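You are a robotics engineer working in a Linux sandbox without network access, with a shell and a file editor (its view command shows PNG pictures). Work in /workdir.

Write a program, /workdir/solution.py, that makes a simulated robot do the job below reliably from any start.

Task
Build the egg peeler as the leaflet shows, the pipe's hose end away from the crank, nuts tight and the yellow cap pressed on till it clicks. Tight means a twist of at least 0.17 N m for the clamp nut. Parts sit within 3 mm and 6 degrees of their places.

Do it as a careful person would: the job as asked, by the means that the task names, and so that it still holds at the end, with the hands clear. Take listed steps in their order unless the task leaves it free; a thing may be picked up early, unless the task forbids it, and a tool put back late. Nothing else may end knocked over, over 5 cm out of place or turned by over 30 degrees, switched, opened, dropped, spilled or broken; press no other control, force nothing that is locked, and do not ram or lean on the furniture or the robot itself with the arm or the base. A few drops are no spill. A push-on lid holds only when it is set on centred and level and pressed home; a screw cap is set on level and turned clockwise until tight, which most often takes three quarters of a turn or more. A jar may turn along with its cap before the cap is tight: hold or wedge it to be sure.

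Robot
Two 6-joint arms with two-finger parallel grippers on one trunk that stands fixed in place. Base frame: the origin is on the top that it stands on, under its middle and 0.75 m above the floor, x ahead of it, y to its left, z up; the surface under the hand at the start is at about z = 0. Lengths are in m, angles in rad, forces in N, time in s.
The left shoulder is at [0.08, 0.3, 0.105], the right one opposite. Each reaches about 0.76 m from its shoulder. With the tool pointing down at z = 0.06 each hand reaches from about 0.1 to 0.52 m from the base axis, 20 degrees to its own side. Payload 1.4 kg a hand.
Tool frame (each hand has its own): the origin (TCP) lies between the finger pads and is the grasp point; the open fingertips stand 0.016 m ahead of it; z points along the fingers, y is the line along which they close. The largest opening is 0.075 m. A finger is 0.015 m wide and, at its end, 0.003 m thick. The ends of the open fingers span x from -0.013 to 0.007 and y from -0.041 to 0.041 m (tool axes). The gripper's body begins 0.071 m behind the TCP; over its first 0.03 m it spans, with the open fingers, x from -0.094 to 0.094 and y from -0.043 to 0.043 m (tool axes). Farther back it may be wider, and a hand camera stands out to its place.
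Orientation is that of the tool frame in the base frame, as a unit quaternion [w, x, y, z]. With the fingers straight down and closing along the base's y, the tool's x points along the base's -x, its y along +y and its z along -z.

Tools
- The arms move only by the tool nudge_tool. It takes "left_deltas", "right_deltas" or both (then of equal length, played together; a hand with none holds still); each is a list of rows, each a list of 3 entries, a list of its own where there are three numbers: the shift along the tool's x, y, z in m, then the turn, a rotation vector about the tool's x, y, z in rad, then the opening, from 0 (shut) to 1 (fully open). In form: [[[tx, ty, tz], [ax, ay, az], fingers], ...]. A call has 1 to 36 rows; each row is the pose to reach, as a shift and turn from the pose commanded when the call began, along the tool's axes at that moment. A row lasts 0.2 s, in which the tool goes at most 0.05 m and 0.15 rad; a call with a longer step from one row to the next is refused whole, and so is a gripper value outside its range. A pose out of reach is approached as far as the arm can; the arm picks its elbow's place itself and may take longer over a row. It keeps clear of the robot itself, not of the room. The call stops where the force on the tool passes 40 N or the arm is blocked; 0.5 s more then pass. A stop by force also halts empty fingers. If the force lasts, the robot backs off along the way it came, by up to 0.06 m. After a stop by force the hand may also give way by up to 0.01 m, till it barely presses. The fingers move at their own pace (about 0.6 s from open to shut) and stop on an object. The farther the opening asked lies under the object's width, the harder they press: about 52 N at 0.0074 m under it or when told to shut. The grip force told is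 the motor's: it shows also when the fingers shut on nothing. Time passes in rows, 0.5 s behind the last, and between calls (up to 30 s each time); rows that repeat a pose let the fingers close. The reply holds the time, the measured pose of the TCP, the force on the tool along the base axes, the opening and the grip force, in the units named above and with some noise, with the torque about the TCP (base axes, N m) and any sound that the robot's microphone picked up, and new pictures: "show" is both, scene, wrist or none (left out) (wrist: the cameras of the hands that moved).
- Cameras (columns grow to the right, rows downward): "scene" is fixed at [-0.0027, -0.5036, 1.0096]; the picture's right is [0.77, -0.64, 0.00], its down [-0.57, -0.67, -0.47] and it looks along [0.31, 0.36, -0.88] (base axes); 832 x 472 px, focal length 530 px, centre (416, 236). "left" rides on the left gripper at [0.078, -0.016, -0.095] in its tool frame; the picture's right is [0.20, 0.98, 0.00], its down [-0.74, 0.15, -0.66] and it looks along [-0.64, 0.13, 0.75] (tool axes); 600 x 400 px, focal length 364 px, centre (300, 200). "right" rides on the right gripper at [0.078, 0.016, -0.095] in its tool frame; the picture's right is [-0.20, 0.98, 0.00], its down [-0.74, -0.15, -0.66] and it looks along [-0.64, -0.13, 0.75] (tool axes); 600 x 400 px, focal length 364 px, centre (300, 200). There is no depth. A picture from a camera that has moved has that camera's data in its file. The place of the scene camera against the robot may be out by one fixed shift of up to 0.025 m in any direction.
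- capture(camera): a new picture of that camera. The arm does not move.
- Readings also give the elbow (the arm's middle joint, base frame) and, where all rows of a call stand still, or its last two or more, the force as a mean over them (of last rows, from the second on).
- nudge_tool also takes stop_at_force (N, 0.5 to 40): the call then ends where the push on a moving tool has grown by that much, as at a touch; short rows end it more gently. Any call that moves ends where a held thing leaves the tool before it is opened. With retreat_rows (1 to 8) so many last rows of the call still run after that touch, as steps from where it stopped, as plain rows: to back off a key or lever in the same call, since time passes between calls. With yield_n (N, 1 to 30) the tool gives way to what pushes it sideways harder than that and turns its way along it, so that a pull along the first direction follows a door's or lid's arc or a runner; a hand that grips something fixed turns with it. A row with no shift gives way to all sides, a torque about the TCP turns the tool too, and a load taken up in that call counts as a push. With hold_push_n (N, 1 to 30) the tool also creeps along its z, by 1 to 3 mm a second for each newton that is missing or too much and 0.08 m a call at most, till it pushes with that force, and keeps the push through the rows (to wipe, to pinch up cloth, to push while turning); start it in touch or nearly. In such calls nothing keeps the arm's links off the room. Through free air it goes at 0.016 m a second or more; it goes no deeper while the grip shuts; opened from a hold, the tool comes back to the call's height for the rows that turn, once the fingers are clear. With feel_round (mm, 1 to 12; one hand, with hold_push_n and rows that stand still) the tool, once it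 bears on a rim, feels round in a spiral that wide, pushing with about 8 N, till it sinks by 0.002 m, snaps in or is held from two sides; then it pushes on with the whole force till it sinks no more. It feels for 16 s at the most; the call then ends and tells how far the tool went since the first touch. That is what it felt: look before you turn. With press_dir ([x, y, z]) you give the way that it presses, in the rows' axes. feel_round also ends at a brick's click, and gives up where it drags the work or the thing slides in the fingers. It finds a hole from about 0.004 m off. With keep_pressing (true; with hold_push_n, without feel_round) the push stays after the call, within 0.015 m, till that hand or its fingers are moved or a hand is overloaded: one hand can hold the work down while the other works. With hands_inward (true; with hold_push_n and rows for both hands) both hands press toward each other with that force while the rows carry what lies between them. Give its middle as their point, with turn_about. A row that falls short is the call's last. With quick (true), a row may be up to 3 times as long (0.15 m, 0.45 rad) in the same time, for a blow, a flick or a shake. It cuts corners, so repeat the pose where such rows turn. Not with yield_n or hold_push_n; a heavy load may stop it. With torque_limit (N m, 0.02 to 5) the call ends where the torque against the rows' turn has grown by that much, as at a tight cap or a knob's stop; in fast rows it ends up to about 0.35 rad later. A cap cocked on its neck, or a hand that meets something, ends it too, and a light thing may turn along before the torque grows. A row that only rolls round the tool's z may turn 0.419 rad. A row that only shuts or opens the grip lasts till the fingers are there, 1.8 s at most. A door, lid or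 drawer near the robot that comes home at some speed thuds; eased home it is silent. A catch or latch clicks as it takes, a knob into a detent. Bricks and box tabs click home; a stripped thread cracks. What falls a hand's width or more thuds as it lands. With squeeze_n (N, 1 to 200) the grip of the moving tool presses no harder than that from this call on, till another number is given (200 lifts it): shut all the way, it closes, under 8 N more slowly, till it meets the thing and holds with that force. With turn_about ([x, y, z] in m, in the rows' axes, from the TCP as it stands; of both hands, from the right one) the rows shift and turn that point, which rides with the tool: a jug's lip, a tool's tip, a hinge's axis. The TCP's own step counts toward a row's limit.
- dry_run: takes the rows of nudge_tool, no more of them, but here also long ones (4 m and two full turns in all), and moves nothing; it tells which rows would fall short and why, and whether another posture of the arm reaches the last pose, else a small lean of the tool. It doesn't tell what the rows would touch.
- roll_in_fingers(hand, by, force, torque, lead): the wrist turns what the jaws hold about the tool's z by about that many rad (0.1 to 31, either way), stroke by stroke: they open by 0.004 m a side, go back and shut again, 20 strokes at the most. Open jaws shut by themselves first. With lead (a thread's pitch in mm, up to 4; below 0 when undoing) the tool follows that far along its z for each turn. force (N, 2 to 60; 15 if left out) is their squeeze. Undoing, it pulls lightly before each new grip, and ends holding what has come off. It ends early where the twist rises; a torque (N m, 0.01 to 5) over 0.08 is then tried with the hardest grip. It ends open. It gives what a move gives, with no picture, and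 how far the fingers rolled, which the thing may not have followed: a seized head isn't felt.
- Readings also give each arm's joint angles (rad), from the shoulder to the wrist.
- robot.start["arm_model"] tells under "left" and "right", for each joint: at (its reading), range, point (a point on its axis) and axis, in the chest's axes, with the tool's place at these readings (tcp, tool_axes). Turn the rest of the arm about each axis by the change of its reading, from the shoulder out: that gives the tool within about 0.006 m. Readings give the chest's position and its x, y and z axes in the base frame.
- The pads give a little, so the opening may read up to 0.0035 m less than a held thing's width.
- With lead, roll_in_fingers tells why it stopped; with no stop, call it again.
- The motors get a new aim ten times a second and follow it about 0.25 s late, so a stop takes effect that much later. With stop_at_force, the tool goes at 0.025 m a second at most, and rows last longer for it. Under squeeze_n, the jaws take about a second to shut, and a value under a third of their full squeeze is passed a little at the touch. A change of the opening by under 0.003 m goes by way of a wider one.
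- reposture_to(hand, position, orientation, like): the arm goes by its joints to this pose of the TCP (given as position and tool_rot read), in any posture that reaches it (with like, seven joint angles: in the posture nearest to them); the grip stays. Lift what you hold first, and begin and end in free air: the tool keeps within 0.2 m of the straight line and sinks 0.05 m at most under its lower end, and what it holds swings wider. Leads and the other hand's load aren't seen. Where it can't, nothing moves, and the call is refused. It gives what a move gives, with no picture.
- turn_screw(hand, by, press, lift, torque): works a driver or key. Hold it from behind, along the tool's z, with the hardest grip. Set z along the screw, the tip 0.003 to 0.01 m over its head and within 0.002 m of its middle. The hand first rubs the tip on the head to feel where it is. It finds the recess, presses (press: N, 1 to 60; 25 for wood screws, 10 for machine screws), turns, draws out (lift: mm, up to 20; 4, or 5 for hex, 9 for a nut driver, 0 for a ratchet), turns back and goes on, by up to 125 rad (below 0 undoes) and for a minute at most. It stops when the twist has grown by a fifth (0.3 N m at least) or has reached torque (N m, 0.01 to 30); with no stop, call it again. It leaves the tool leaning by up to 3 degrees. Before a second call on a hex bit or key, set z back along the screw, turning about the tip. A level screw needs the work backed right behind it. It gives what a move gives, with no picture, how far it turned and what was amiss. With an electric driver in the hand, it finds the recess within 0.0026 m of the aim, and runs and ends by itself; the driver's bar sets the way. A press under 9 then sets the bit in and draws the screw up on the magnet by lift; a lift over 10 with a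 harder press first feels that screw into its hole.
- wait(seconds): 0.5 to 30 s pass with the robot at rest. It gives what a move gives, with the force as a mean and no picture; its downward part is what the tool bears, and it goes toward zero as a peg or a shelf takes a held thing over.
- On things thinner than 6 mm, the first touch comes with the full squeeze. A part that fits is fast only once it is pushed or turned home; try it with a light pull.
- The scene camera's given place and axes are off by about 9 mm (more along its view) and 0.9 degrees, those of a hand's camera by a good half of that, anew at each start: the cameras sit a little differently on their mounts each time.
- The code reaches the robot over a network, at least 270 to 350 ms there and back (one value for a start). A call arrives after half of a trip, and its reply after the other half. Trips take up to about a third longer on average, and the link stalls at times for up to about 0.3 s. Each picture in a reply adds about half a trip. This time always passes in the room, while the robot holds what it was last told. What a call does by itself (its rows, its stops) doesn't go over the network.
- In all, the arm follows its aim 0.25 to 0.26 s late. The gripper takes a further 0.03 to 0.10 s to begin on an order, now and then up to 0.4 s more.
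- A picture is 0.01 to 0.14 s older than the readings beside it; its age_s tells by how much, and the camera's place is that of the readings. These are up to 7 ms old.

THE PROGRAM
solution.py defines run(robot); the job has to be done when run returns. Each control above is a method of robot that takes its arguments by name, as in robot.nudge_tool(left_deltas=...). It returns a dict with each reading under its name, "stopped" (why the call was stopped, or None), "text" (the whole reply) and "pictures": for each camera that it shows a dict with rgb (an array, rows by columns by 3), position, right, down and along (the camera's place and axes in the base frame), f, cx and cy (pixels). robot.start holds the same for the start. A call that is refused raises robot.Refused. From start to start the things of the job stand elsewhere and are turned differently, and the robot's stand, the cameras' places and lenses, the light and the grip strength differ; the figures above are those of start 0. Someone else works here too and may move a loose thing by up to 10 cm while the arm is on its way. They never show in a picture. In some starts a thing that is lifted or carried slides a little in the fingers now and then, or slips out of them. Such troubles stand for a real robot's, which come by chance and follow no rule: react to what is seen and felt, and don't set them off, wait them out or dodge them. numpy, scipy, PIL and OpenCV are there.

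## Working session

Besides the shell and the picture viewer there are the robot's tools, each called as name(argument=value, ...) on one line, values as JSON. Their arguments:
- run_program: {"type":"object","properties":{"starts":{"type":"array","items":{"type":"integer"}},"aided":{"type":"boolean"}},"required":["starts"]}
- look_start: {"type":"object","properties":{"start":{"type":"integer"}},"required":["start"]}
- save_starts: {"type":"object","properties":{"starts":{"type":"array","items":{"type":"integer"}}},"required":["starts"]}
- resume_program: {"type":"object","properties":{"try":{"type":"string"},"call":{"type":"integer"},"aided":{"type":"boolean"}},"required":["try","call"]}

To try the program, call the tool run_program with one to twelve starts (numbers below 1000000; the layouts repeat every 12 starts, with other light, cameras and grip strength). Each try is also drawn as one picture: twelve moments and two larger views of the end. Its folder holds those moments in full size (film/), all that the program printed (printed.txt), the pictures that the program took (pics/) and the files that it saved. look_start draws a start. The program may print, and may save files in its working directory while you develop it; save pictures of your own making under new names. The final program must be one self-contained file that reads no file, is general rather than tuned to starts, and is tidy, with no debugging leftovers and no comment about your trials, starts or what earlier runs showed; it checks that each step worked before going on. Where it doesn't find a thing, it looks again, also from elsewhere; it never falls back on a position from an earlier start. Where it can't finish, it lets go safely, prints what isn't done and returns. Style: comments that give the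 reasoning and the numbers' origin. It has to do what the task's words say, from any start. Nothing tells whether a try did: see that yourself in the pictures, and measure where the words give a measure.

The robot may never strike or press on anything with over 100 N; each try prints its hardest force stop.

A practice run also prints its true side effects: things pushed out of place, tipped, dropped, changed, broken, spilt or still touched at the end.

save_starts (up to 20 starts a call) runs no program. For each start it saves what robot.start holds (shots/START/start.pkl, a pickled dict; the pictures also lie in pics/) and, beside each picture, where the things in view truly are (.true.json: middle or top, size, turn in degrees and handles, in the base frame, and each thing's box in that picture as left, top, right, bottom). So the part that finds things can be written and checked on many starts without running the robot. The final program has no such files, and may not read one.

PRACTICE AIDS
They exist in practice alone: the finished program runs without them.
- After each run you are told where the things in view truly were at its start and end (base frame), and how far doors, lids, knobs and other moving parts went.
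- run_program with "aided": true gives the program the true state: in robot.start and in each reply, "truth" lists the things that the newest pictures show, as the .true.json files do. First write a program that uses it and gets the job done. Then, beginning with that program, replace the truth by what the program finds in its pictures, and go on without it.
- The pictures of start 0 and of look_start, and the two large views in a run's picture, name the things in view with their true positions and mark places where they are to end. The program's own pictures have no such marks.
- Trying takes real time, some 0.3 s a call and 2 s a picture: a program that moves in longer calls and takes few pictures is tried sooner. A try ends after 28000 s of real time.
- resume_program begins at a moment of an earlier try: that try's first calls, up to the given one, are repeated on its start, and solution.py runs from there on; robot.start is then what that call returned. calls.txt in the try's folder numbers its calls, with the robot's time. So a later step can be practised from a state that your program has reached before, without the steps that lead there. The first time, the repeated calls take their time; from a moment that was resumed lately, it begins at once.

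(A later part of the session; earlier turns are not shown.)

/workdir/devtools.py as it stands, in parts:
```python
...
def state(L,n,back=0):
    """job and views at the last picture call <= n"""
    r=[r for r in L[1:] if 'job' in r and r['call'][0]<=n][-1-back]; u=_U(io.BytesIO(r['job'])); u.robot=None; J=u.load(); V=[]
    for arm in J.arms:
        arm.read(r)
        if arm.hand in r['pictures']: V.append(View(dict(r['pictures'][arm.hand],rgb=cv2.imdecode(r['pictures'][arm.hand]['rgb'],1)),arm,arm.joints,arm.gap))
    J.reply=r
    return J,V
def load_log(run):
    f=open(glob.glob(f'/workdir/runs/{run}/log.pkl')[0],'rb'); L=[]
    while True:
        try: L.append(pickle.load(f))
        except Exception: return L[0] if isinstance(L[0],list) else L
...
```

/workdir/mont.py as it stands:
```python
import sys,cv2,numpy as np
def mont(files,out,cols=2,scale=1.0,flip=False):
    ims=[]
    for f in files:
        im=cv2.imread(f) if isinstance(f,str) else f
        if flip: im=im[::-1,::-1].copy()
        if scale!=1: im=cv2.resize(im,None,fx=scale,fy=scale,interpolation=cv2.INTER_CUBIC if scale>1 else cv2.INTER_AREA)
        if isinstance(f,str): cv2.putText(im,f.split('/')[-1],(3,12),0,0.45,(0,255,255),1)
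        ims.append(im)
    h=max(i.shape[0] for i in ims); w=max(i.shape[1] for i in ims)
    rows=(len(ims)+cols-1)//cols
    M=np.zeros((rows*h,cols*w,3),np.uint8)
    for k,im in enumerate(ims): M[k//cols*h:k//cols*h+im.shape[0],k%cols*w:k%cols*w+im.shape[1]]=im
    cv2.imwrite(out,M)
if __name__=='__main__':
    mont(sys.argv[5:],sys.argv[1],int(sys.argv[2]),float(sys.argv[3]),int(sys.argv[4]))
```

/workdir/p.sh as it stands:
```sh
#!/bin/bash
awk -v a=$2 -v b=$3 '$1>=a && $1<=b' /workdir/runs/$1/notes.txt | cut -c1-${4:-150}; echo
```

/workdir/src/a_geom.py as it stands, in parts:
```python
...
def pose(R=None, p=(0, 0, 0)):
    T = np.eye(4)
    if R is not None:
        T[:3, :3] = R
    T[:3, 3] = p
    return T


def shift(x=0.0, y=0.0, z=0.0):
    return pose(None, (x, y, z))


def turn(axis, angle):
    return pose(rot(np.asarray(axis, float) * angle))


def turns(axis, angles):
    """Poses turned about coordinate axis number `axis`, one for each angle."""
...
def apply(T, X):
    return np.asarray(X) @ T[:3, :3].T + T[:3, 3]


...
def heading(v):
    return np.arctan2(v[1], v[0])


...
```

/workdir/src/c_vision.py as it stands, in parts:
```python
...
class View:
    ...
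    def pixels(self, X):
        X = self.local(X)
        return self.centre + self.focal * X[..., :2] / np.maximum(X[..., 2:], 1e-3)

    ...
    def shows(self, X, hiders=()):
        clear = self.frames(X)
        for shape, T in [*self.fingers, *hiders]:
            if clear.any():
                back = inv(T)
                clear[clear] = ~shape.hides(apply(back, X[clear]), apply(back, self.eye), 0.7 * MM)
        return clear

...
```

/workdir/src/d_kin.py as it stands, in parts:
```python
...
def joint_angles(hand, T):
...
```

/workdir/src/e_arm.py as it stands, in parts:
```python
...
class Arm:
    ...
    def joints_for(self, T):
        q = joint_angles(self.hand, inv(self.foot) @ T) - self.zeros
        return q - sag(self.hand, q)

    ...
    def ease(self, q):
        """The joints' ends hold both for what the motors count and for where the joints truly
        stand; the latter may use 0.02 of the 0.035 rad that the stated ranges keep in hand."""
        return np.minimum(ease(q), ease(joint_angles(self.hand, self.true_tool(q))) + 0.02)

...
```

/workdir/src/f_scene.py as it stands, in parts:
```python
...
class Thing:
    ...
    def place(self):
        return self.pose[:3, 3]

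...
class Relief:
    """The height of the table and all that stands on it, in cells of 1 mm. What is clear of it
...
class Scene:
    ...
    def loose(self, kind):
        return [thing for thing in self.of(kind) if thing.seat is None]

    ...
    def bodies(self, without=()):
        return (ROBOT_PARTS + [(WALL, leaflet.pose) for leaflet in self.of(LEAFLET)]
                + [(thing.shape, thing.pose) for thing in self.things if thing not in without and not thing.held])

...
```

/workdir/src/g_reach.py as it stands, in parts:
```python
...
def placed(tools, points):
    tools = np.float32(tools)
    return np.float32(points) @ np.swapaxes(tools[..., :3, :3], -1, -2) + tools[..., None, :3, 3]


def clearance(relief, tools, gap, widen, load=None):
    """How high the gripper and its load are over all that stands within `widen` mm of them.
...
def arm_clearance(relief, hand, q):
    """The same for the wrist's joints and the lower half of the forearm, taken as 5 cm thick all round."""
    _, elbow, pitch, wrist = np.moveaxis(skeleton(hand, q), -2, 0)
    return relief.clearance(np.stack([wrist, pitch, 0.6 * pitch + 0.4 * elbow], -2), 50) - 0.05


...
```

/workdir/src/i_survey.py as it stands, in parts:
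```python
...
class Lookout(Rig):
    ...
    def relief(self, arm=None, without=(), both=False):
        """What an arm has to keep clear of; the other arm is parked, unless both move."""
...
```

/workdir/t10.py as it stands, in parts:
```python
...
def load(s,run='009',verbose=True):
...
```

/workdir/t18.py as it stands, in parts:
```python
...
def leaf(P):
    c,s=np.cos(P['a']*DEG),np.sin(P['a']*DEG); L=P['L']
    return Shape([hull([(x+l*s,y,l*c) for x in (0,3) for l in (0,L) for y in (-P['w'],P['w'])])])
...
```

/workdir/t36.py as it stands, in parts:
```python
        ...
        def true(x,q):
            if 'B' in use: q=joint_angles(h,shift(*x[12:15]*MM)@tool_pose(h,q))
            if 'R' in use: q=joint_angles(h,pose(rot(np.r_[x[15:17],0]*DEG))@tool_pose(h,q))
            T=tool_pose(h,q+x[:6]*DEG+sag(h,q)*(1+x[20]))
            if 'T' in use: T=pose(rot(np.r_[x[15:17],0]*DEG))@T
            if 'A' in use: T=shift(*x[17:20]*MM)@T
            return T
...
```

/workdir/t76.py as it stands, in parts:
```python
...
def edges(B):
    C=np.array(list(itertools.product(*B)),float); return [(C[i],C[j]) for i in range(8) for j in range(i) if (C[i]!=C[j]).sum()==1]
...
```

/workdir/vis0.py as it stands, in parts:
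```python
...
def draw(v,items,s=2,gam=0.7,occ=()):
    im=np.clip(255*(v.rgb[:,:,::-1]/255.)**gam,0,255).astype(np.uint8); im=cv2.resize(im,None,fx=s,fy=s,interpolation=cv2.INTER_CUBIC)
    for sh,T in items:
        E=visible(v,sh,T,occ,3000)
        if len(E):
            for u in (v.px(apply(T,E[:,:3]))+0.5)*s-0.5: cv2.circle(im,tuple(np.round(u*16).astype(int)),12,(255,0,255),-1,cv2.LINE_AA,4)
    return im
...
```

```bash
cd /workdir; ls shots/4 shots/4/pics; cat > t78.py <<'E'
from devtools import *
import json
for f in sorted(glob.glob('shots/4/pics/*.true.json')):
    for t in json.load(open(f)) if isinstance(json.load(open(f)),list) else json.load(open(f)).get('things',[]):
        if any(k in t['name'] for k in ('leaf','nut','spacer','tray','wall')): print(f[-20:],{k:v for k,v in t.items() if k!='box'})
L=load_log('029_start4'); J,V=state(L,497); sc=J.scene
for t in sc.things:
    print(t.kind.name, np.round(t.place*1000), round(heading(t.pose[:,0])/DEG,1), round(t.belief,2))
for r in L[1:]:
    if 'job' in r and r['call'][0]>400: print(r['call'][0],end=' ')
E
python t78.py
```

```text
shots/4:
pics
start.pkl

shots/4/pics:
000_left.json
000_left.png
000_left.true.json
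000_right.json
000_right.png
000_right.true.json
000_scene.json
000_scene.png
000_scene.true.json
s/000_left.true.json {'name': 'spacer', 'centre': [0.599, -0.247, 0.013], 'size': [0.022, 0.022, 0.026], 'yaw': 178.0, 'tilt': 0, 'foot_top_z': [0.0, 0.026]}
s/000_left.true.json {'name': 'clamp nut', 'centre': [0.325, -0.23, 0.015], 'size': [0.023, 0.023, 0.014], 'yaw': 145.0, 'tilt': 0, 'foot_top_z': [0.008, 0.022]}
s/000_left.true.json {'name': 'clamp nut', 'centre': [0.245, 0.039, 0.007], 'size': [0.023, 0.023, 0.014], 'yaw': -159.0, 'tilt': 0, 'foot_top_z': [0.0, 0.014]}
s/000_left.true.json {'name': 'clamp nut', 'centre': [0.216, -0.496, 0.007], 'size': [0.023, 0.023, 0.014], 'yaw': 178.0, 'tilt': 0, 'foot_top_z': [0.0, 0.014]}
/000_right.true.json {'name': 'spacer', 'centre': [0.599, -0.247, 0.013], 'size': [0.022, 0.022, 0.026], 'yaw': 178.0, 'tilt': 0, 'foot_top_z': [0.0, 0.026]}
/000_right.true.json {'name': 'clamp nut', 'centre': [0.325, -0.23, 0.015], 'size': [0.023, 0.023, 0.014], 'yaw': 145.0, 'tilt': 0, 'foot_top_z': [0.008, 0.022]}
/000_right.true.json {'name': 'clamp nut', 'centre': [0.245, 0.039, 0.007], 'size': [0.023, 0.023, 0.014], 'yaw': -159.0, 'tilt': 0, 'foot_top_z': [0.0, 0.014]}
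/000_right.true.json {'name': 'clamp nut', 'centre': [0.216, -0.496, 0.007], 'size': [0.023, 0.023, 0.014], 'yaw': 178.0, 'tilt': 0, 'foot_top_z': [0.0, 0.014]}
/000_scene.true.json {'name': 'spacer', 'centre': [0.599, -0.247, 0.013], 'size': [0.022, 0.022, 0.026], 'yaw': 178.0, 'tilt': 0, 'foot_top_z': [0.0, 0.026]}
/000_scene.true.json {'name': 'clamp nut', 'centre': [0.325, -0.23, 0.015], 'size': [0.023, 0.023, 0.014], 'yaw': 145.0, 'tilt': 0, 'foot_top_z': [0.008, 0.022]}
/000_scene.true.json {'name': 'clamp nut', 'centre': [0.245, 0.039, 0.007], 'size': [0.023, 0.023, 0.014], 'yaw': -159.0, 'tilt': 0, 'foot_top_z': [0.0, 0.014]}
/000_scene.true.json {'name': 'clamp nut', 'centre': [0.216, -0.496, 0.007], 'size': [0.023, 0.023, 0.014], 'yaw': 178.0, 'tilt': 0, 'foot_top_z': [0.0, 0.014]}
frame [384.   1.   0.] 107.5 0.0
leaflet [553.  15.   0.] -0.2 0.7
tray [382. 311.   0.] 0.0 0.68
tray [ 381. -320.    0.] -0.0 0.61
drive roller [409. -33.  63.] 107.5 0.57
idle roller [384. -41.  63.] 107.5 0.56
shell pan [396. -37.  30.] 107.5 0.6
side guard [ 491. -270.   30.] -90.1 0.84
side guard [ 436. -270.   30.] 90.0 0.82
bearing block [371.  44.  63.] 107.5 0.64
bearing block [ 422. -118.   63.] 107.5 0.63
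crank wheel [ 409. -442.   17.] 165.9 0.71
spacer [ 601. -247.   13.] -0.0 0.64
clamp nut [326.  30.  94.] 107.5 0.79
clamp nut [ 467. -104.   99.] 107.5 0.76
clamp nut [ 378. -132.   94.] 107.5 0.72
clamp nut [ 663. -244.    6.] -0.0 0.62
spindle cap [206. -81.   9.] -0.1 0.88
spray pipe [483. 299.  28.] -90.5 0.55
bearing clamp [ 422. -118.   96.] 107.5 0.68
bearing clamp [371.  44.  96.] 107.5 0.7
412 415 423 425 432 436 439 450 453 464 467 473 475 480 484 487 503 506 510 512 516 519 524 527 531 534 538 540 542 545 549 552 557 559 563 565 569 571 576 578 581 583 587 589 593 595 601 604 608 610 614 616 620 622 627 629 633 635 639 641 
```

View /workdir/shots/4/pics/000_scene.png

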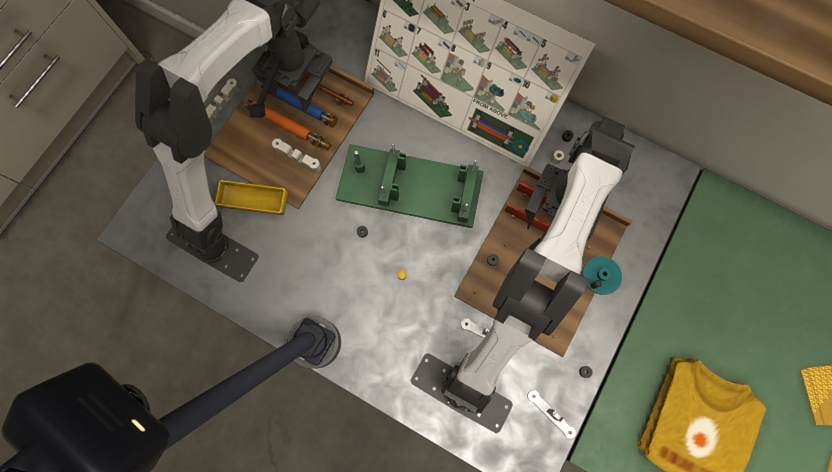

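```bash
cd /workdir; cat > t79.py <<'E'
from devtools import *
import mont
L=load_log('029_start4'); ims=[]
J,_=state(L,497); sc=J.scene; nut=sc.loose(NUT)[0]; leaf=sc.of(LEAFLET)[0]
c=[]
for r in L[1:]:
    if 'job' in r:
        n=r['call'][0]
        if n<60 or n>490:
            J2,V=state(L,n)
            for v in V:
                if v.shows(nut.place[None])[0]: c.append((np.linalg.norm(v.eye-nut.place),n,v))
c.sort(key=lambda e:e[0]); print([(round(d,2),n) for d,n,v in c])
for d,n,v in [c[0],c[len(c)//3],c[len(c)//2],c[-3]]:
    im=draw(v,[],1.3,0.8)
    for sh,T in [(leaf.shape,leaf.pose),(nut.shape,nut.pose),(WALL,leaf.pose)]:
        E=sh.edges[::3]
        X=apply(T,E[:,:3]); X=X[v.shows(X)]
        for u in (v.pixels(X)+0.5)*1.3-0.5: cv2.circle(im,tuple(int(x) for x in np.round(u*16)),7,(255,0,255),-1,cv2.LINE_AA,4)
    cv2.putText(im,str(n),(3,14),0,0.5,(0,255,0),1); ims.append(im)
mont.mont(ims,'v/a.png',2)
E
python t79.py
```

```text
[(np.float64(0.35), 545), (np.float64(0.35), 601), (np.float64(0.35), 583), (np.float64(0.35), 512), (np.float64(0.36), 581), (np.float64(0.36), 614), (np.float64(0.36), 503), (np.float64(0.36), 534), (np.float64(0.38), 506), (np.float64(0.38), 610), (np.float64(0.38), 578), (np.float64(0.38), 540), (np.float64(0.39), 563), (np.float64(0.39), 524), (np.float64(0.4), 608), (np.float64(0.4), 510), (np.float64(0.4), 569), (np.float64(0.4), 571), (np.float64(0.4), 516), (np.float64(0.4), 549), (np.float64(0.4), 620), (np.float64(0.41), 542), (np.float64(0.41), 635), (np.float64(0.41), 622), (np.float64(0.42), 557), (np.float64(0.44), 627), (np.float64(0.44), 26), (np.float64(0.45), 593), (np.float64(0.45), 595), (np.float64(0.46), 589), (np.float64(0.46), 604), (np.float64(0.46), 531), (np.float64(0.47), 559), (np.float64(0.47),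 17), (np.float64(0.49), 587), (np.float64(0.49), 616), (np.float64(0.49), 527), (np.float64(0.49), 519), (np.float64(0.5), 576), (np.float64(0.5), 552), (np.float64(0.51), 633), (np.float64(0.51), 538), (np.float64(0.51), 565), (np.float64(0.52), 506), (np.float64(0.52), 15), (np.float64(0.52), 627), (np.float64(0.52), 593), (np.float64(0.52), 557), (np.float64(0.54), 581), (np.float64(0.54), 614), (np.float64(0.54), 510), (np.float64(0.54), 549), (np.float64(0.56), 503), (np.float64(0.56), 542), (np.float64(0.56), 608), (np.float64(0.57), 576), (np.float64(0.58), 629), (np.float64(0.61), 30), (np.float64(0.62), 559), (np.float64(0.62), 629), (np.float64(0.63), 635), (np.float64(0.63), 519), (np.float64(0.63), 589), (np.float64(0.63), 15), (np.float64(0.63), 633), (np.float64(0.63), 524), (np.float64(0.64), 32), (np.float64(0.64), 531), (np.float64(0.65), 578), (np.float64(0.67), 552), (np.float64(0.67), 516), (np.float64(0.67), 587), (np.float64(0.68), 610), (np.float64(0.68), 534), (np.float64(0.68), 571), (np.float64(0.7), 512), (np.float64(0.7), 604), (np.float64(0.71), 545), (np.float64(0.71), 563), (np.float64(0.72), 538), (np.float64(0.72), 620), (np.float64(0.72), 622), (np.float64(0.73), 540), (np.float64(0.73), 641), (np.float64(0.74), 12), (np.float64(0.75), 569), (np.float64(0.75), 583), (np.float64(0.77), 601), (np.float64(0.77), 527), (np.float64(0.8), 565), (np.float64(0.81), 17), (np.float64(0.81), 595), (np.float64(0.83), 616), (np.float64(0.86), 9)]
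```

View /workdir/v/a.png

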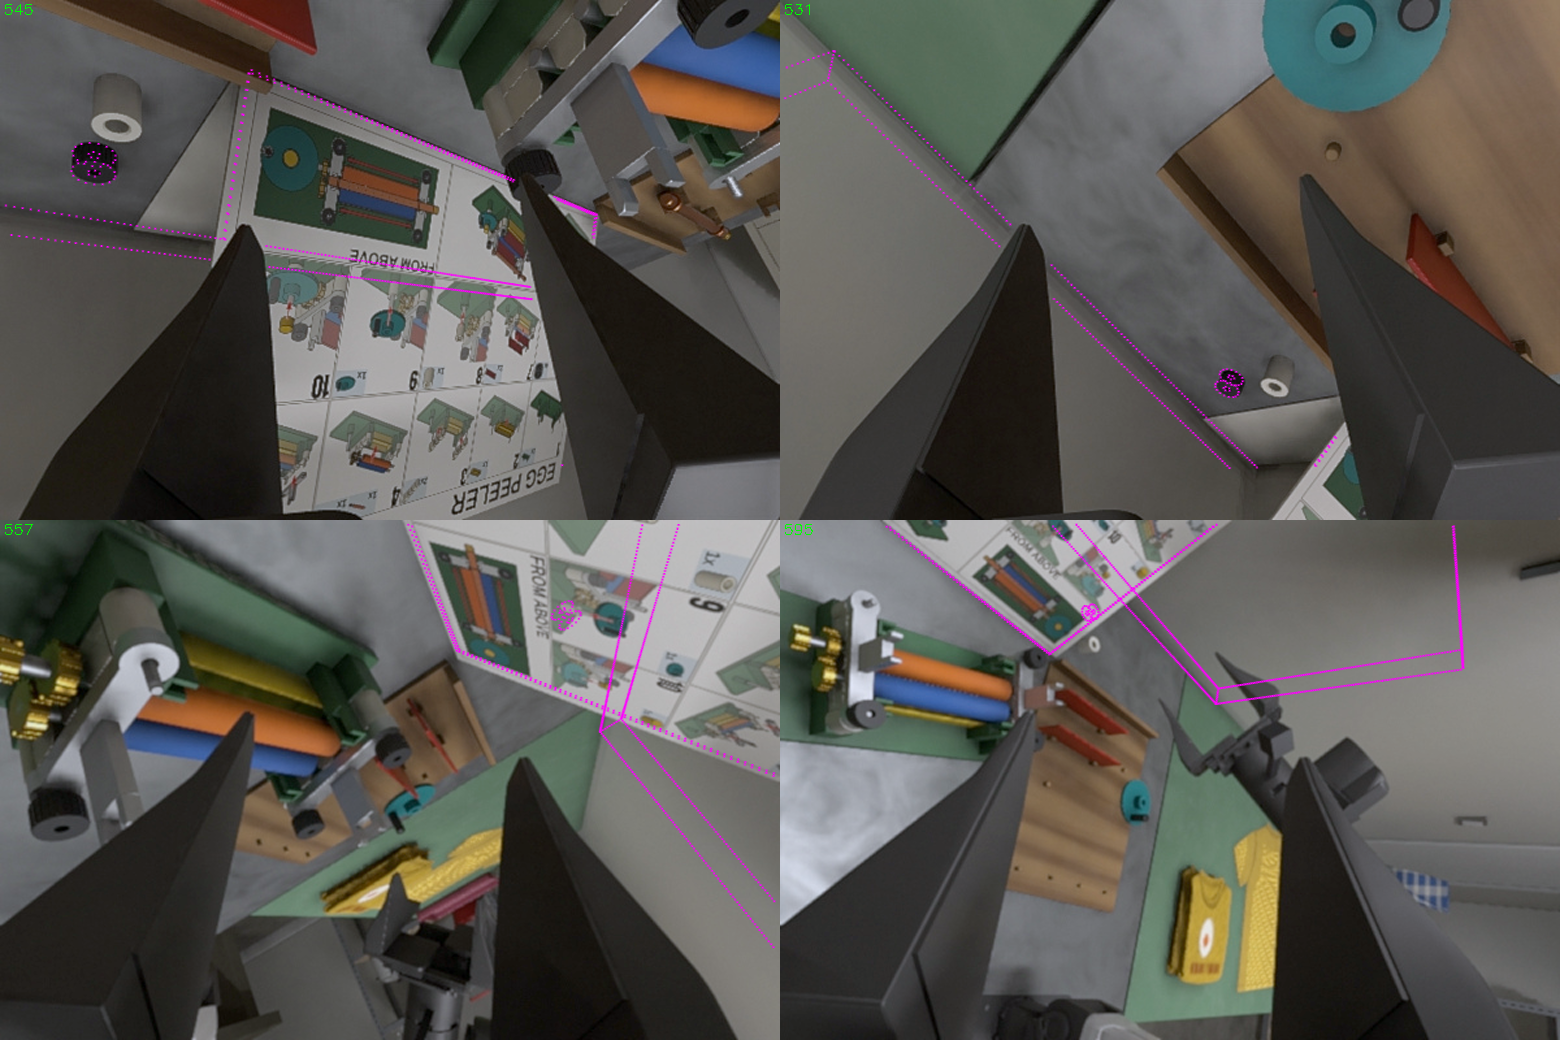

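```bash
cd /workdir; ./p.sh 029_start4 495 545 | cut -c1-220; cat > t80.py <<'E'
from devtools import *
L=load_log('029_start4'); J,V=state(L,497); sc=J.scene; arm=J.arms[1]; arm.setbacks=[]
nut=sc.loose(NUT)[0]; leaf=sc.of(LEAFLET)[0]; leaf.pose=shift(y=-0.006)@leaf.pose
rng=np.random.default_rng(0); n=400000
tilt=rng.uniform(15,55,n)*DEG; ta=rng.uniform(-0.6,1.6,n); roll=rng.uniform(-2.2,2.2,n)
R=turns(2,ta)@turns(1,np.pi-tilt)@turns(2,roll)
back=rng.uniform(4,12,n)*MM
T=shift(*nut.place)@R@shift(PAD_MIDDLE,0,0); T[:,:3,3]-=T[:,:3,2]*back[:,None]
q=arm.joints_for(T); e=np.minimum(ease(q),ease(arm.joints_for(shift(z=0.012)@T)))
slant=np.arcsin(T[:,2,1])/DEG
ok=(e>0.02)&(np.abs(slant)<30); T,q,e,tilt,back,slant,ta,roll=(a[ok] for a in (T,q,e,tilt,back,slant,ta,roll)); print(len(T))
gap=np.full(len(T),0.032)
for name,without in [('all',[]),('no spacer',sc.of(SPACER))]:
    rel=Relief(sc.bodies([nut]+without)); c=clearance(rel,T,gap,0); c3=clearance(rel,T,gap,3); c6=clearance(rel,T,gap,6)
    print(name,[(s,int(((c>0)&(np.abs(slant)<s)).sum()),int(((c3>0)&(np.abs(slant)<s)).sum()),int(((c6>0)&(np.abs(slant)<s)).sum())) for s in (3,8,12,16,22,30)])
    for k in np.argsort(np.where(c3>0,np.abs(slant),99))[:10]: print('  tilt %.0f az %.0f roll %.0f slant %.0f ease %.2f back %.0f clear %.1f'%(tilt[k]/DEG,ta[k]/DEG,roll[k]/DEG,slant[k],e[k],back[k]/MM,c[k]/MM),'closing',round(heading(T[k,:3,1])/DEG))
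E
python t80.py
```

```text
496 1305    stroke 66.98 [-1.6 4.9 0.2] 21.80 0.02 
498 1311    stroke 67.36 [-2.8 5.3 -0.4] 20.50 0.03 
500 1316 TROUBLE no hand can take the clamp nut
506 1338 TROUBLE no hand can take the clamp nut
512 1369 TROUBLE no hand can take the clamp nut
519 1402 TROUBLE no hand can take the clamp nut
527 1436 TROUBLE no hand can take the clamp nut
534 1463 TROUBLE no hand can take the clamp nut
545 1510 TROUBLE no hand can take the clamp nut

102985
all [(3, 0, 0, 0), (8, 0, 0, 0), (12, 0, 0, 0), (16, 0, 0, 0), (22, 0, 0, 0), (30, 0, 0, 0)]
  tilt 44 az 33 roll -12 slant -9 ease 0.69 back 4 clear -101.3 closing 132
  tilt 37 az 19 roll -44 slant -25 ease 0.65 back 8 clear -141.4 closing 147
  tilt 42 az 41 roll -47 slant -30 ease 0.73 back 6 clear -96.4 closing 169
  tilt 43 az -34 roll -23 slant -15 ease 0.34 back 6 clear -193.6 closing 74
  tilt 31 az 4 roll 63 slant 27 ease 0.48 back 9 clear -10.9 closing 35
  tilt 44 az 18 roll -29 slant -20 ease 0.83 back 8 clear -115.9 closing 130
  tilt 52 az -33 roll -8 slant -6 ease 0.72 back 12 clear -160.2 closing 62
  tilt 29 az -10 roll 9 slant 5 ease 0.12 back 10 clear -117.5 closing 72
  tilt 39 az -32 roll 14 slant 9 ease 0.43 back 7 clear -157.5 closing 48
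  tilt 24 az -5 roll -87 slant -24 ease 0.19 back 4 clear -192.7 closing 171
no spacer [(3, 0, 0, 0), (8, 0, 0, 0), (12, 0, 0, 0), (16, 0, 0, 0), (22, 0, 0, 0), (30, 0, 0, 0)]
  tilt 44 az 33 roll -12 slant -9 ease 0.69 back 4 clear -101.3 closing 132
  tilt 37 az 19 roll -44 slant -25 ease 0.65 back 8 clear -141.4 closing 147
  tilt 42 az 41 roll -47 slant -30 ease 0.73 back 6 clear -96.4 closing 169
  tilt 43 az -34 roll -23 slant -15 ease 0.34 back 6 clear -193.6 closing 74
  tilt 31 az 4 roll 63 slant 27 ease 0.48 back 9 clear -10.9 closing 35
  tilt 44 az 18 roll -29 slant -20 ease 0.83 back 8 clear -115.9 closing 130
  tilt 52 az -33 roll -8 slant -6 ease 0.72 back 12 clear -160.2 closing 62
  tilt 29 az -10 roll 9 slant 5 ease 0.12 back 10 clear -117.5 closing 72
  tilt 39 az -32 roll 14 slant 9 ease 0.43 back 7 clear -157.5 closing 48
  tilt 24 az -5 roll -87 slant -24 ease 0.19 back 4 clear -192.7 closing 171
```

```bash
cd /workdir; cat > t81.py <<'E'
from devtools import *
L=load_log('029_start4'); J,V=state(L,497); sc=J.scene; arm=J.arms[1]; arm.setbacks=[]
nut=sc.loose(NUT)[0]; leaf=sc.of(LEAFLET)[0]; leaf.pose=shift(y=-0.006)@leaf.pose
rng=np.random.default_rng(0); n=600000
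tilt=rng.uniform(10,60,n)*DEG; ta=rng.uniform(-0.6,1.9,n); roll=rng.uniform(-3.2,3.2,n)
R=turns(2,ta)@turns(1,np.pi-tilt)@turns(2,roll)
back=rng.uniform(4,13,n)*MM
T=shift(*nut.place)@R@shift(PAD_MIDDLE,0,0); T[:,:3,3]-=T[:,:3,2]*back[:,None]
q=arm.joints_for(T); e=np.minimum(ease(q),ease(arm.joints_for(shift(z=0.012)@T)))
slant=np.arcsin(T[:,2,1])/DEG
ok=(e>-0.05)&(np.abs(slant)<45); T,q,e,tilt,back,slant,ta,roll=(a[ok] for a in (T,q,e,tilt,back,slant,ta,roll)); print(len(T))
gap=np.full(len(T),0.032)
def clr(rel,w):
    found=[rel.clearance(placed(T,BODY_POINTS),w)]
    for side in BOTH:
        f=T.copy(); f[:,:3,3]+=T[:,:3,1]*side*0.016
        found+=[rel.clearance(placed(f,TIP_POINTS*[1,side,1]),0),rel.clearance(placed(f,ROOT_POINTS*[1,side,1]),w)]
    return np.min(found,0)
B={'table':[],'leaf':[(leaf.shape,leaf.pose)],'wall':[(WALL,leaf.pose)],'tray':[(t.shape,t.pose) for t in sc.of(TRAY)+sc.of(GUARD)],'spacer':[(t.shape,t.pose) for t in sc.of(SPACER)]}
C={k:clr(Relief(b),2) for k,b in B.items()}
for keys in (['table'],['leaf'],['leaf','wall'],['leaf','wall','tray'],list(B)):
    c=np.min([C[k] for k in keys],0); print(keys,[(s,int(((c>0)&(np.abs(slant)<s)).sum())) for s in (3,8,12,16,22,30,45)])
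    for k in np.argsort(np.where(c>0,np.abs(slant),99))[:6]: print('  tilt %.0f az %.0f roll %.0f slant %.0f ease %.2f back %.0f clear %.1f'%(tilt[k]/DEG,ta[k]/DEG,roll[k]/DEG,slant[k],e[k],back[k]/MM,c[k]/MM),'closing',round(heading(T[k,:3,1])/DEG),np.round(q[k],2))
E
python t81.py
```

```text
162669
['table'] [(3, 83), (8, 172), (12, 205), (16, 206), (22, 206), (30, 206), (45, 206)]
  tilt 38 az 59 roll 180 slant -0 ease -0.04 back 11 clear 0.1 closing -31 [-0.14  1.03  0.97  0.77 -0.63  2.1 ]
  tilt 26 az 60 roll -180 slant -0 ease -0.02 back 11 clear 0.9 closing -30 [-0.09  1.15  0.62  1.09 -0.44  2.08]
  tilt 32 az 62 roll 180 slant -0 ease 0.01 back 10 clear 0.3 closing -28 [-0.12  1.12  0.74  0.98 -0.54  2.05]
  tilt 29 az 60 roll -180 slant 0 ease -0.01 back 13 clear 2.2 closing -30 [-0.11  1.11  0.73  1.   -0.49  2.07]
  tilt 28 az 61 roll 181 slant -0 ease -0.01 back 12 clear 2.2 closing -30 [-0.1   1.14  0.66  1.06 -0.47  2.07]
  tilt 34 az 64 roll -181 slant 0 ease 0.07 back 13 clear 2.2 closing -25 [-0.13  1.16  0.66  1.03 -0.58  1.98]
['leaf'] [(3, 48), (8, 64), (12, 64), (16, 64), (22, 64), (30, 64), (45, 64)]
  tilt 38 az 59 roll 180 slant -0 ease -0.04 back 11 clear 0.1 closing -31 [-0.14  1.03  0.97  0.77 -0.63  2.1 ]
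  tilt 32 az 62 roll 180 slant -0 ease 0.01 back 10 clear 0.3 closing -28 [-0.12  1.12  0.74  0.98 -0.54  2.05]
  tilt 34 az 64 roll -181 slant 0 ease 0.07 back 13 clear 2.2 closing -25 [-0.13  1.16  0.66  1.03 -0.58  1.98]
  tilt 38 az 58 roll 179 slant 0 ease -0.05 back 12 clear 1.4 closing -31 [-0.14  1.02  0.99  0.75 -0.62  2.11]
  tilt 34 az 65 roll 181 slant -0 ease 0.02 back 11 clear 0.6 closing -25 [-0.13  1.19  0.62  1.06 -0.59  1.98]
  tilt 34 az 59 roll 179 slant 0 ease -0.02 back 12 clear 1.7 closing -30 [-0.12  1.06  0.87  0.87 -0.56  2.08]
['leaf', 'wall'] [(3, 48), (8, 64), (12, 64), (16, 64), (22, 64), (30, 64), (45, 64)]
  tilt 38 az 59 roll 180 slant -0 ease -0.04 back 11 clear 0.1 closing -31 [-0.14  1.03  0.97  0.77 -0.63  2.1 ]
  tilt 32 az 62 roll 180 slant -0 ease 0.01 back 10 clear 0.3 closing -28 [-0.12  1.12  0.74  0.98 -0.54  2.05]
  tilt 34 az 64 roll -181 slant 0 ease 0.07 back 13 clear 2.2 closing -25 [-0.13  1.16  0.66  1.03 -0.58  1.98]
  tilt 38 az 58 roll 179 slant 0 ease -0.05 back 12 clear 1.4 closing -31 [-0.14  1.02  0.99  0.75 -0.62  2.11]
  tilt 34 az 65 roll 181 slant -0 ease 0.02 back 11 clear 0.6 closing -25 [-0.13  1.19  0.62  1.06 -0.59  1.98]
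  tilt 34 az 59 roll 179 slant 0 ease -0.02 back 12 clear 1.7 closing -30 [-0.12  1.06  0.87  0.87 -0.56  2.08]
['leaf', 'wall', 'tray'] [(3, 48), (8, 64), (12, 64), (16, 64), (22, 64), (30, 64), (45, 64)]
  tilt 38 az 59 roll 180 slant -0 ease -0.04 back 11 clear 0.1 closing -31 [-0.14  1.03  0.97  0.77 -0.63  2.1 ]
  tilt 32 az 62 roll 180 slant -0 ease 0.01 back 10 clear 0.3 closing -28 [-0.12  1.12  0.74  0.98 -0.54  2.05]
  tilt 34 az 64 roll -181 slant 0 ease 0.07 back 13 clear 2.2 closing -25 [-0.13  1.16  0.66  1.03 -0.58  1.98]
  tilt 38 az 58 roll 179 slant 0 ease -0.05 back 12 clear 1.4 closing -31 [-0.14  1.02  0.99  0.75 -0.62  2.11]
  tilt 34 az 65 roll 181 slant -0 ease 0.02 back 11 clear 0.6 closing -25 [-0.13  1.19  0.62  1.06 -0.59  1.98]
  tilt 34 az 59 roll 179 slant 0 ease -0.02 back 12 clear 1.7 closing -30 [-0.12  1.06  0.87  0.87 -0.56  2.08]
['table', 'leaf', 'wall', 'tray', 'spacer'] [(3, 48), (8, 64), (12, 64), (16, 64), (22, 64), (30, 64), (45, 64)]
  tilt 38 az 59 roll 180 slant -0 ease -0.04 back 11 clear 0.1 closing -31 [-0.14  1.03  0.97  0.77 -0.63  2.1 ]
  tilt 32 az 62 roll 180 slant -0 ease 0.01 back 10 clear 0.3 closing -28 [-0.12  1.12  0.74  0.98 -0.54  2.05]
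  tilt 34 az 64 roll -181 slant 0 ease 0.07 back 13 clear 2.2 closing -25 [-0.13  1.16  0.66  1.03 -0.58  1.98]
  tilt 38 az 58 roll 179 slant 0 ease -0.05 back 12 clear 1.4 closing -31 [-0.14  1.02  0.99  0.75 -0.62  2.11]
  tilt 34 az 65 roll 181 slant -0 ease 0.02 back 11 clear 0.6 closing -25 [-0.13  1.19  0.62  1.06 -0.59  1.98]
  tilt 34 az 59 roll 179 slant 0 ease -0.02 back 12 clear 1.7 closing -30 [-0.12  1.06  0.87  0.87 -0.56  2.08]
```

```bash
cd /workdir; grep -n "FINGER_TIP" -A4 src/c_vision.py | head -30; cat > t82.py <<'E'
from devtools import *
L=load_log('029_start4'); J,V=state(L,497); sc=J.scene; arm=J.arms[1]; arm.setbacks=[]
nut=sc.loose(NUT)[0]; leaf=sc.of(LEAFLET)[0]; leaf.pose=shift(y=-0.006)@leaf.pose; print(nut.place, arm.zeros/DEG)
rel=J.relief(arm,[nut]); tab=Relief([])
for flip,azs in ((1,(55,60,65,70,75,80,90)),(0,(20,35,50,65,80))):
 for az in azs:
  for tilt in (30,35,40,45,50):
    T=shift(*nut.place[:2],0.007)@turn(EZ,az*DEG)@turn(EY,np.pi-tilt*DEG)@turn(EZ,np.pi*flip)@shift(PAD_MIDDLE,0,-0.011); T=T[None]; o=[]
    for up in (0,0.012):
        q=arm.joints_for(shift(z=up)@T); o+=[ease(q)[0],ease(joint_angles('right',shift(z=up)@T))[0]]
    if min(o)>-0.03: print(flip,az,tilt,np.round(o,2),'bend %.2f'%(q[0,2]+FOREARM_BEND),'body',[round(1000*float(rel.clearance(placed(T,BODY_POINTS),w)[0])) for w in (0,4,8,13)],'all %.1f table %.1f arm %.1f'%(1000*clearance(rel,T,np.array([0.032]),0)[0],1000*clearance(tab,T,np.array([0.032]),0)[0],1000*arm_clearance(rel,'right',np.nan_to_num(q))[0]))
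E
python t82.py
```

```text
8:FINGER_TIP = [(-7, 0, 14), (5, 0, 16.3), (-7, 2.6, 14), (6, 2.6, 16.3),
9-              (-30, 0, -12), (6.2, 0, -12), (-30, 7.4, -12), (6.2, 7.4, -12)]
10:FINGER_ROOT = FINGER_TIP[4:] + [(-82, 0, -70), (6.4, 0, -70), (-82, 22, -70), (6.4, 32, -70)]
11:FINGER = {side: Shape([hull(np.array(corners) * [1, side, 1]) for corners in (FINGER_TIP, FINGER_ROOT)])
12-          for side in BOTH}
13-
14-
15-def fingers_at(tool, gap):
[ 0.66 -0.24  0.01] [-0.1   0.36  0.08  4.49  0.92 -2.15]
1 60 35 [-0.02  0.   -0.02  0.  ] bend 0.60 body [22, 22, 22, -23] all 1.7 table 1.7 arm 66.5
1 60 40 [-0.03 -0.01 -0.03 -0.01] bend 0.71 body [11, 11, 11, 11] all -2.5 table -2.5 arm 54.3
1 65 45 [ 0.08  0.04  0.08 -0.  ] bend 0.59 body [1, 1, 1, 1] all -12.1 table -12.1 arm 41.0
1 65 50 [0.07 0.09 0.07 0.09] bend 0.67 body [-10, -10, -10, -10] all -21.6 table -21.6 arm 27.3
0 20 35 [0.45 0.24 0.42 0.19] bend 0.72 body [-97, -104, -111, -131] all -139.1 table -1.9 arm 117.1
0 20 40 [0.65 0.49 0.62 0.46] bend 0.92 body [-77, -84, -91, -100] all -119.1 table -2.2 arm 110.8
0 20 45 [0.81 0.68 0.79 0.65] bend 1.09 body [-17, -65, -72, -81] all -101.5 table -2.4 arm 103.3
0 20 50 [0.95 0.83 0.93 0.81] bend 1.23 body [-29, -29, -54, -63] all -78.8 table -2.5 arm 94.5
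0 35 40 [0.53 0.34 0.49 0.3 ] bend 0.79 body [-55, -63, -70, -97] all -102.0 table -2.2 arm 110.5
0 35 45 [0.69 0.54 0.66 0.51] bend 0.96 body [-15, -15, -54, -63] all -78.2 table -2.4 arm 102.9
0 35 50 [0.83 0.7  0.8  0.67] bend 1.10 body [-29, -29, -29, -47] all -29.1 table -2.5 arm 94.2
0 50 45 [0.45 0.24 0.41 0.2 ] bend 0.71 body [-12, -12, -12, -47] all -11.5 table -2.4 arm 102.3
0 50 50 [0.59 0.43 0.56 0.39] bend 0.86 body [-25, -25, -25, -29] all -25.4 table -2.5 arm 93.6
```

```bash
cd /workdir; cat > t83.py <<'E'
from devtools import *
L=load_log('029_start4'); J,V=state(L,497); sc=J.scene; arm=J.arms[1]; arm.setbacks=[]
nut=sc.loose(NUT)[0]; leaf=sc.of(LEAFLET)[0]; leaf.pose=shift(y=-0.006)@leaf.pose; print(nut.place, arm.zeros/DEG)
rel=J.relief(arm,[nut]); tab=Relief([])
def sl(a,w): p=shift(y=np.sign(a)*w/2,z=0.008); return p@turn(EX,a*DEG)@inv(p)
for slant in (0,-14,14,-26,26,-35,35):
  for back in (11,13):
    P=[(flip,az,tilt) for flip in (0,1) for az in range(-60,120,5) for tilt in range(0,55,5)]
    T=np.array([shift(*nut.place[:2],0.007)@turn(EZ,az*DEG)@turn(EY,np.pi-tilt*DEG)@turn(EZ,np.pi*flip)@shift(PAD_MIDDLE,0,-back*MM)@sl(slant,0.0228) for flip,az,tilt in P])
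    e=np.min([ease(f(shift(z=up)@T))+d for up in (0,0.012) for f,d in ((arm.joints_for,0),(lambda T:joint_angles('right',T),0.02))],0)
    gap=np.full(len(T),0.0228+0.009*(1 if slant==0 else 1.3))
    c=clearance(rel,T,gap,0); c4=clearance(rel,T,gap,4)
    ok=np.where((e>0.025)&(c>-0.003))[0]
    print(slant,back,len(ok),[(*P[k],round(e[k],2),round(c[k]*1000,1),round(c4[k]*1000)) for k in ok[np.argsort(-c4[ok])][:7]])
E
python t83.py | sed 's/np.float..//g'
```

```text
[ 0.66 -0.24  0.01] [-0.1   0.36  0.08  4.49  0.92 -2.15]
0 11 0 []
0 13 0 []
-14 11 3 [(1, 80, 35, (0.06), (-0.2), 0), (1, 75, 35, (0.14), (-0.2), -4), (1, 70, 35, (0.03), (-2.4), -10)]
-14 13 10 [(1, 80, 35, (0.05), (1.5), 1), (0, -10, 30, (0.07), (-1.4), -1), (0, 10, 35, (0.13), (-1.8), -2), (1, 75, 35, (0.14), (1.5), -3), (0, 5, 35, (0.23), (-1.8), -3), (0, 25, 40, (0.07), (-2.2), -5), (0, 0, 35, (0.3), (-1.8), -6)]
14 11 0 []
14 13 4 [(0, 80, 50, (0.1), (-2.4), -2), (0, 75, 50, (0.33), (-2.4), -2), (0, 75, 45, (0.23), (-2.3), -17), (0, 70, 50, (0.48), (-2.4), -30)]
-26 11 6 [(1, 95, 30, (0.19), (-0.8), -1), (0, -60, 10, (0.03), (-2.4), -2), (0, -50, 15, (0.08), (-3.0), -3), (0, -55, 15, (0.16), (-3.0), -3), (0, -60, 15, (0.21), (-3.0), -4), (1, 90, 30, (0.33), (-0.8), -14)]
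-26 13 19 [(1, 95, 30, (0.18), (1.0), 1), (0, -60, 15, (0.21), (-1.0), -1), (0, -50, 15, (0.07), (-1.0), -1), (0, -55, 15, (0.15), (-1.0), -1), (0, -40, 20, (0.17), (-1.5), -2), (0, -35, 20, (0.07), (-1.5), -2), (0, -45, 20, (0.24), (-1.5), -2)]
26 11 0 []
26 13 5 [(0, 100, 35, (0.08), (-2.6), -3), (0, 95, 40, (0.27), (-2.9), -3), (0, 100, 40, (0.03), (-2.9), -3), (0, 90, 40, (0.41), (-2.9), -7), (0, 95, 35, (0.26), (-2.6), -16)]
-35 11 28 [(1, 115, 10, (0.19), (-0.5), -1), (1, 110, 10, (0.36), (-0.5), -1), (1, 110, 15, (0.29), (-0.8), -1), (1, 115, 15, (0.06), (-0.8), -1), (1, 115, 5, (0.3), (-0.9), -1), (1, 110, 5, (0.43), (-0.9), -1), (1, 110, 20, (0.21), (-1.1), -1)]
-35 13 51 [(1, 115, 10, (0.18), (1.4), 1), (1, 110, 10, (0.35), (1.4), 1), (1, 110, 15, (0.28), (1.1), 1), (1, 115, 15, (0.04), (1.1), 1), (1, 115, 5, (0.29), (1.1), 1), (1, 110, 5, (0.42), (1.1), 1), (1, 110, 20, (0.2), (0.8), 1)]
35 11 0 []
35 13 4 [(0, 105, 30, (0.53), (-2.8), -3), (0, 110, 30, (0.42), (-2.8), -3), (0, 115, 30, (0.27), (-2.8), -3), (0, 100, 30, (0.61), (-2.8), -48)]
```

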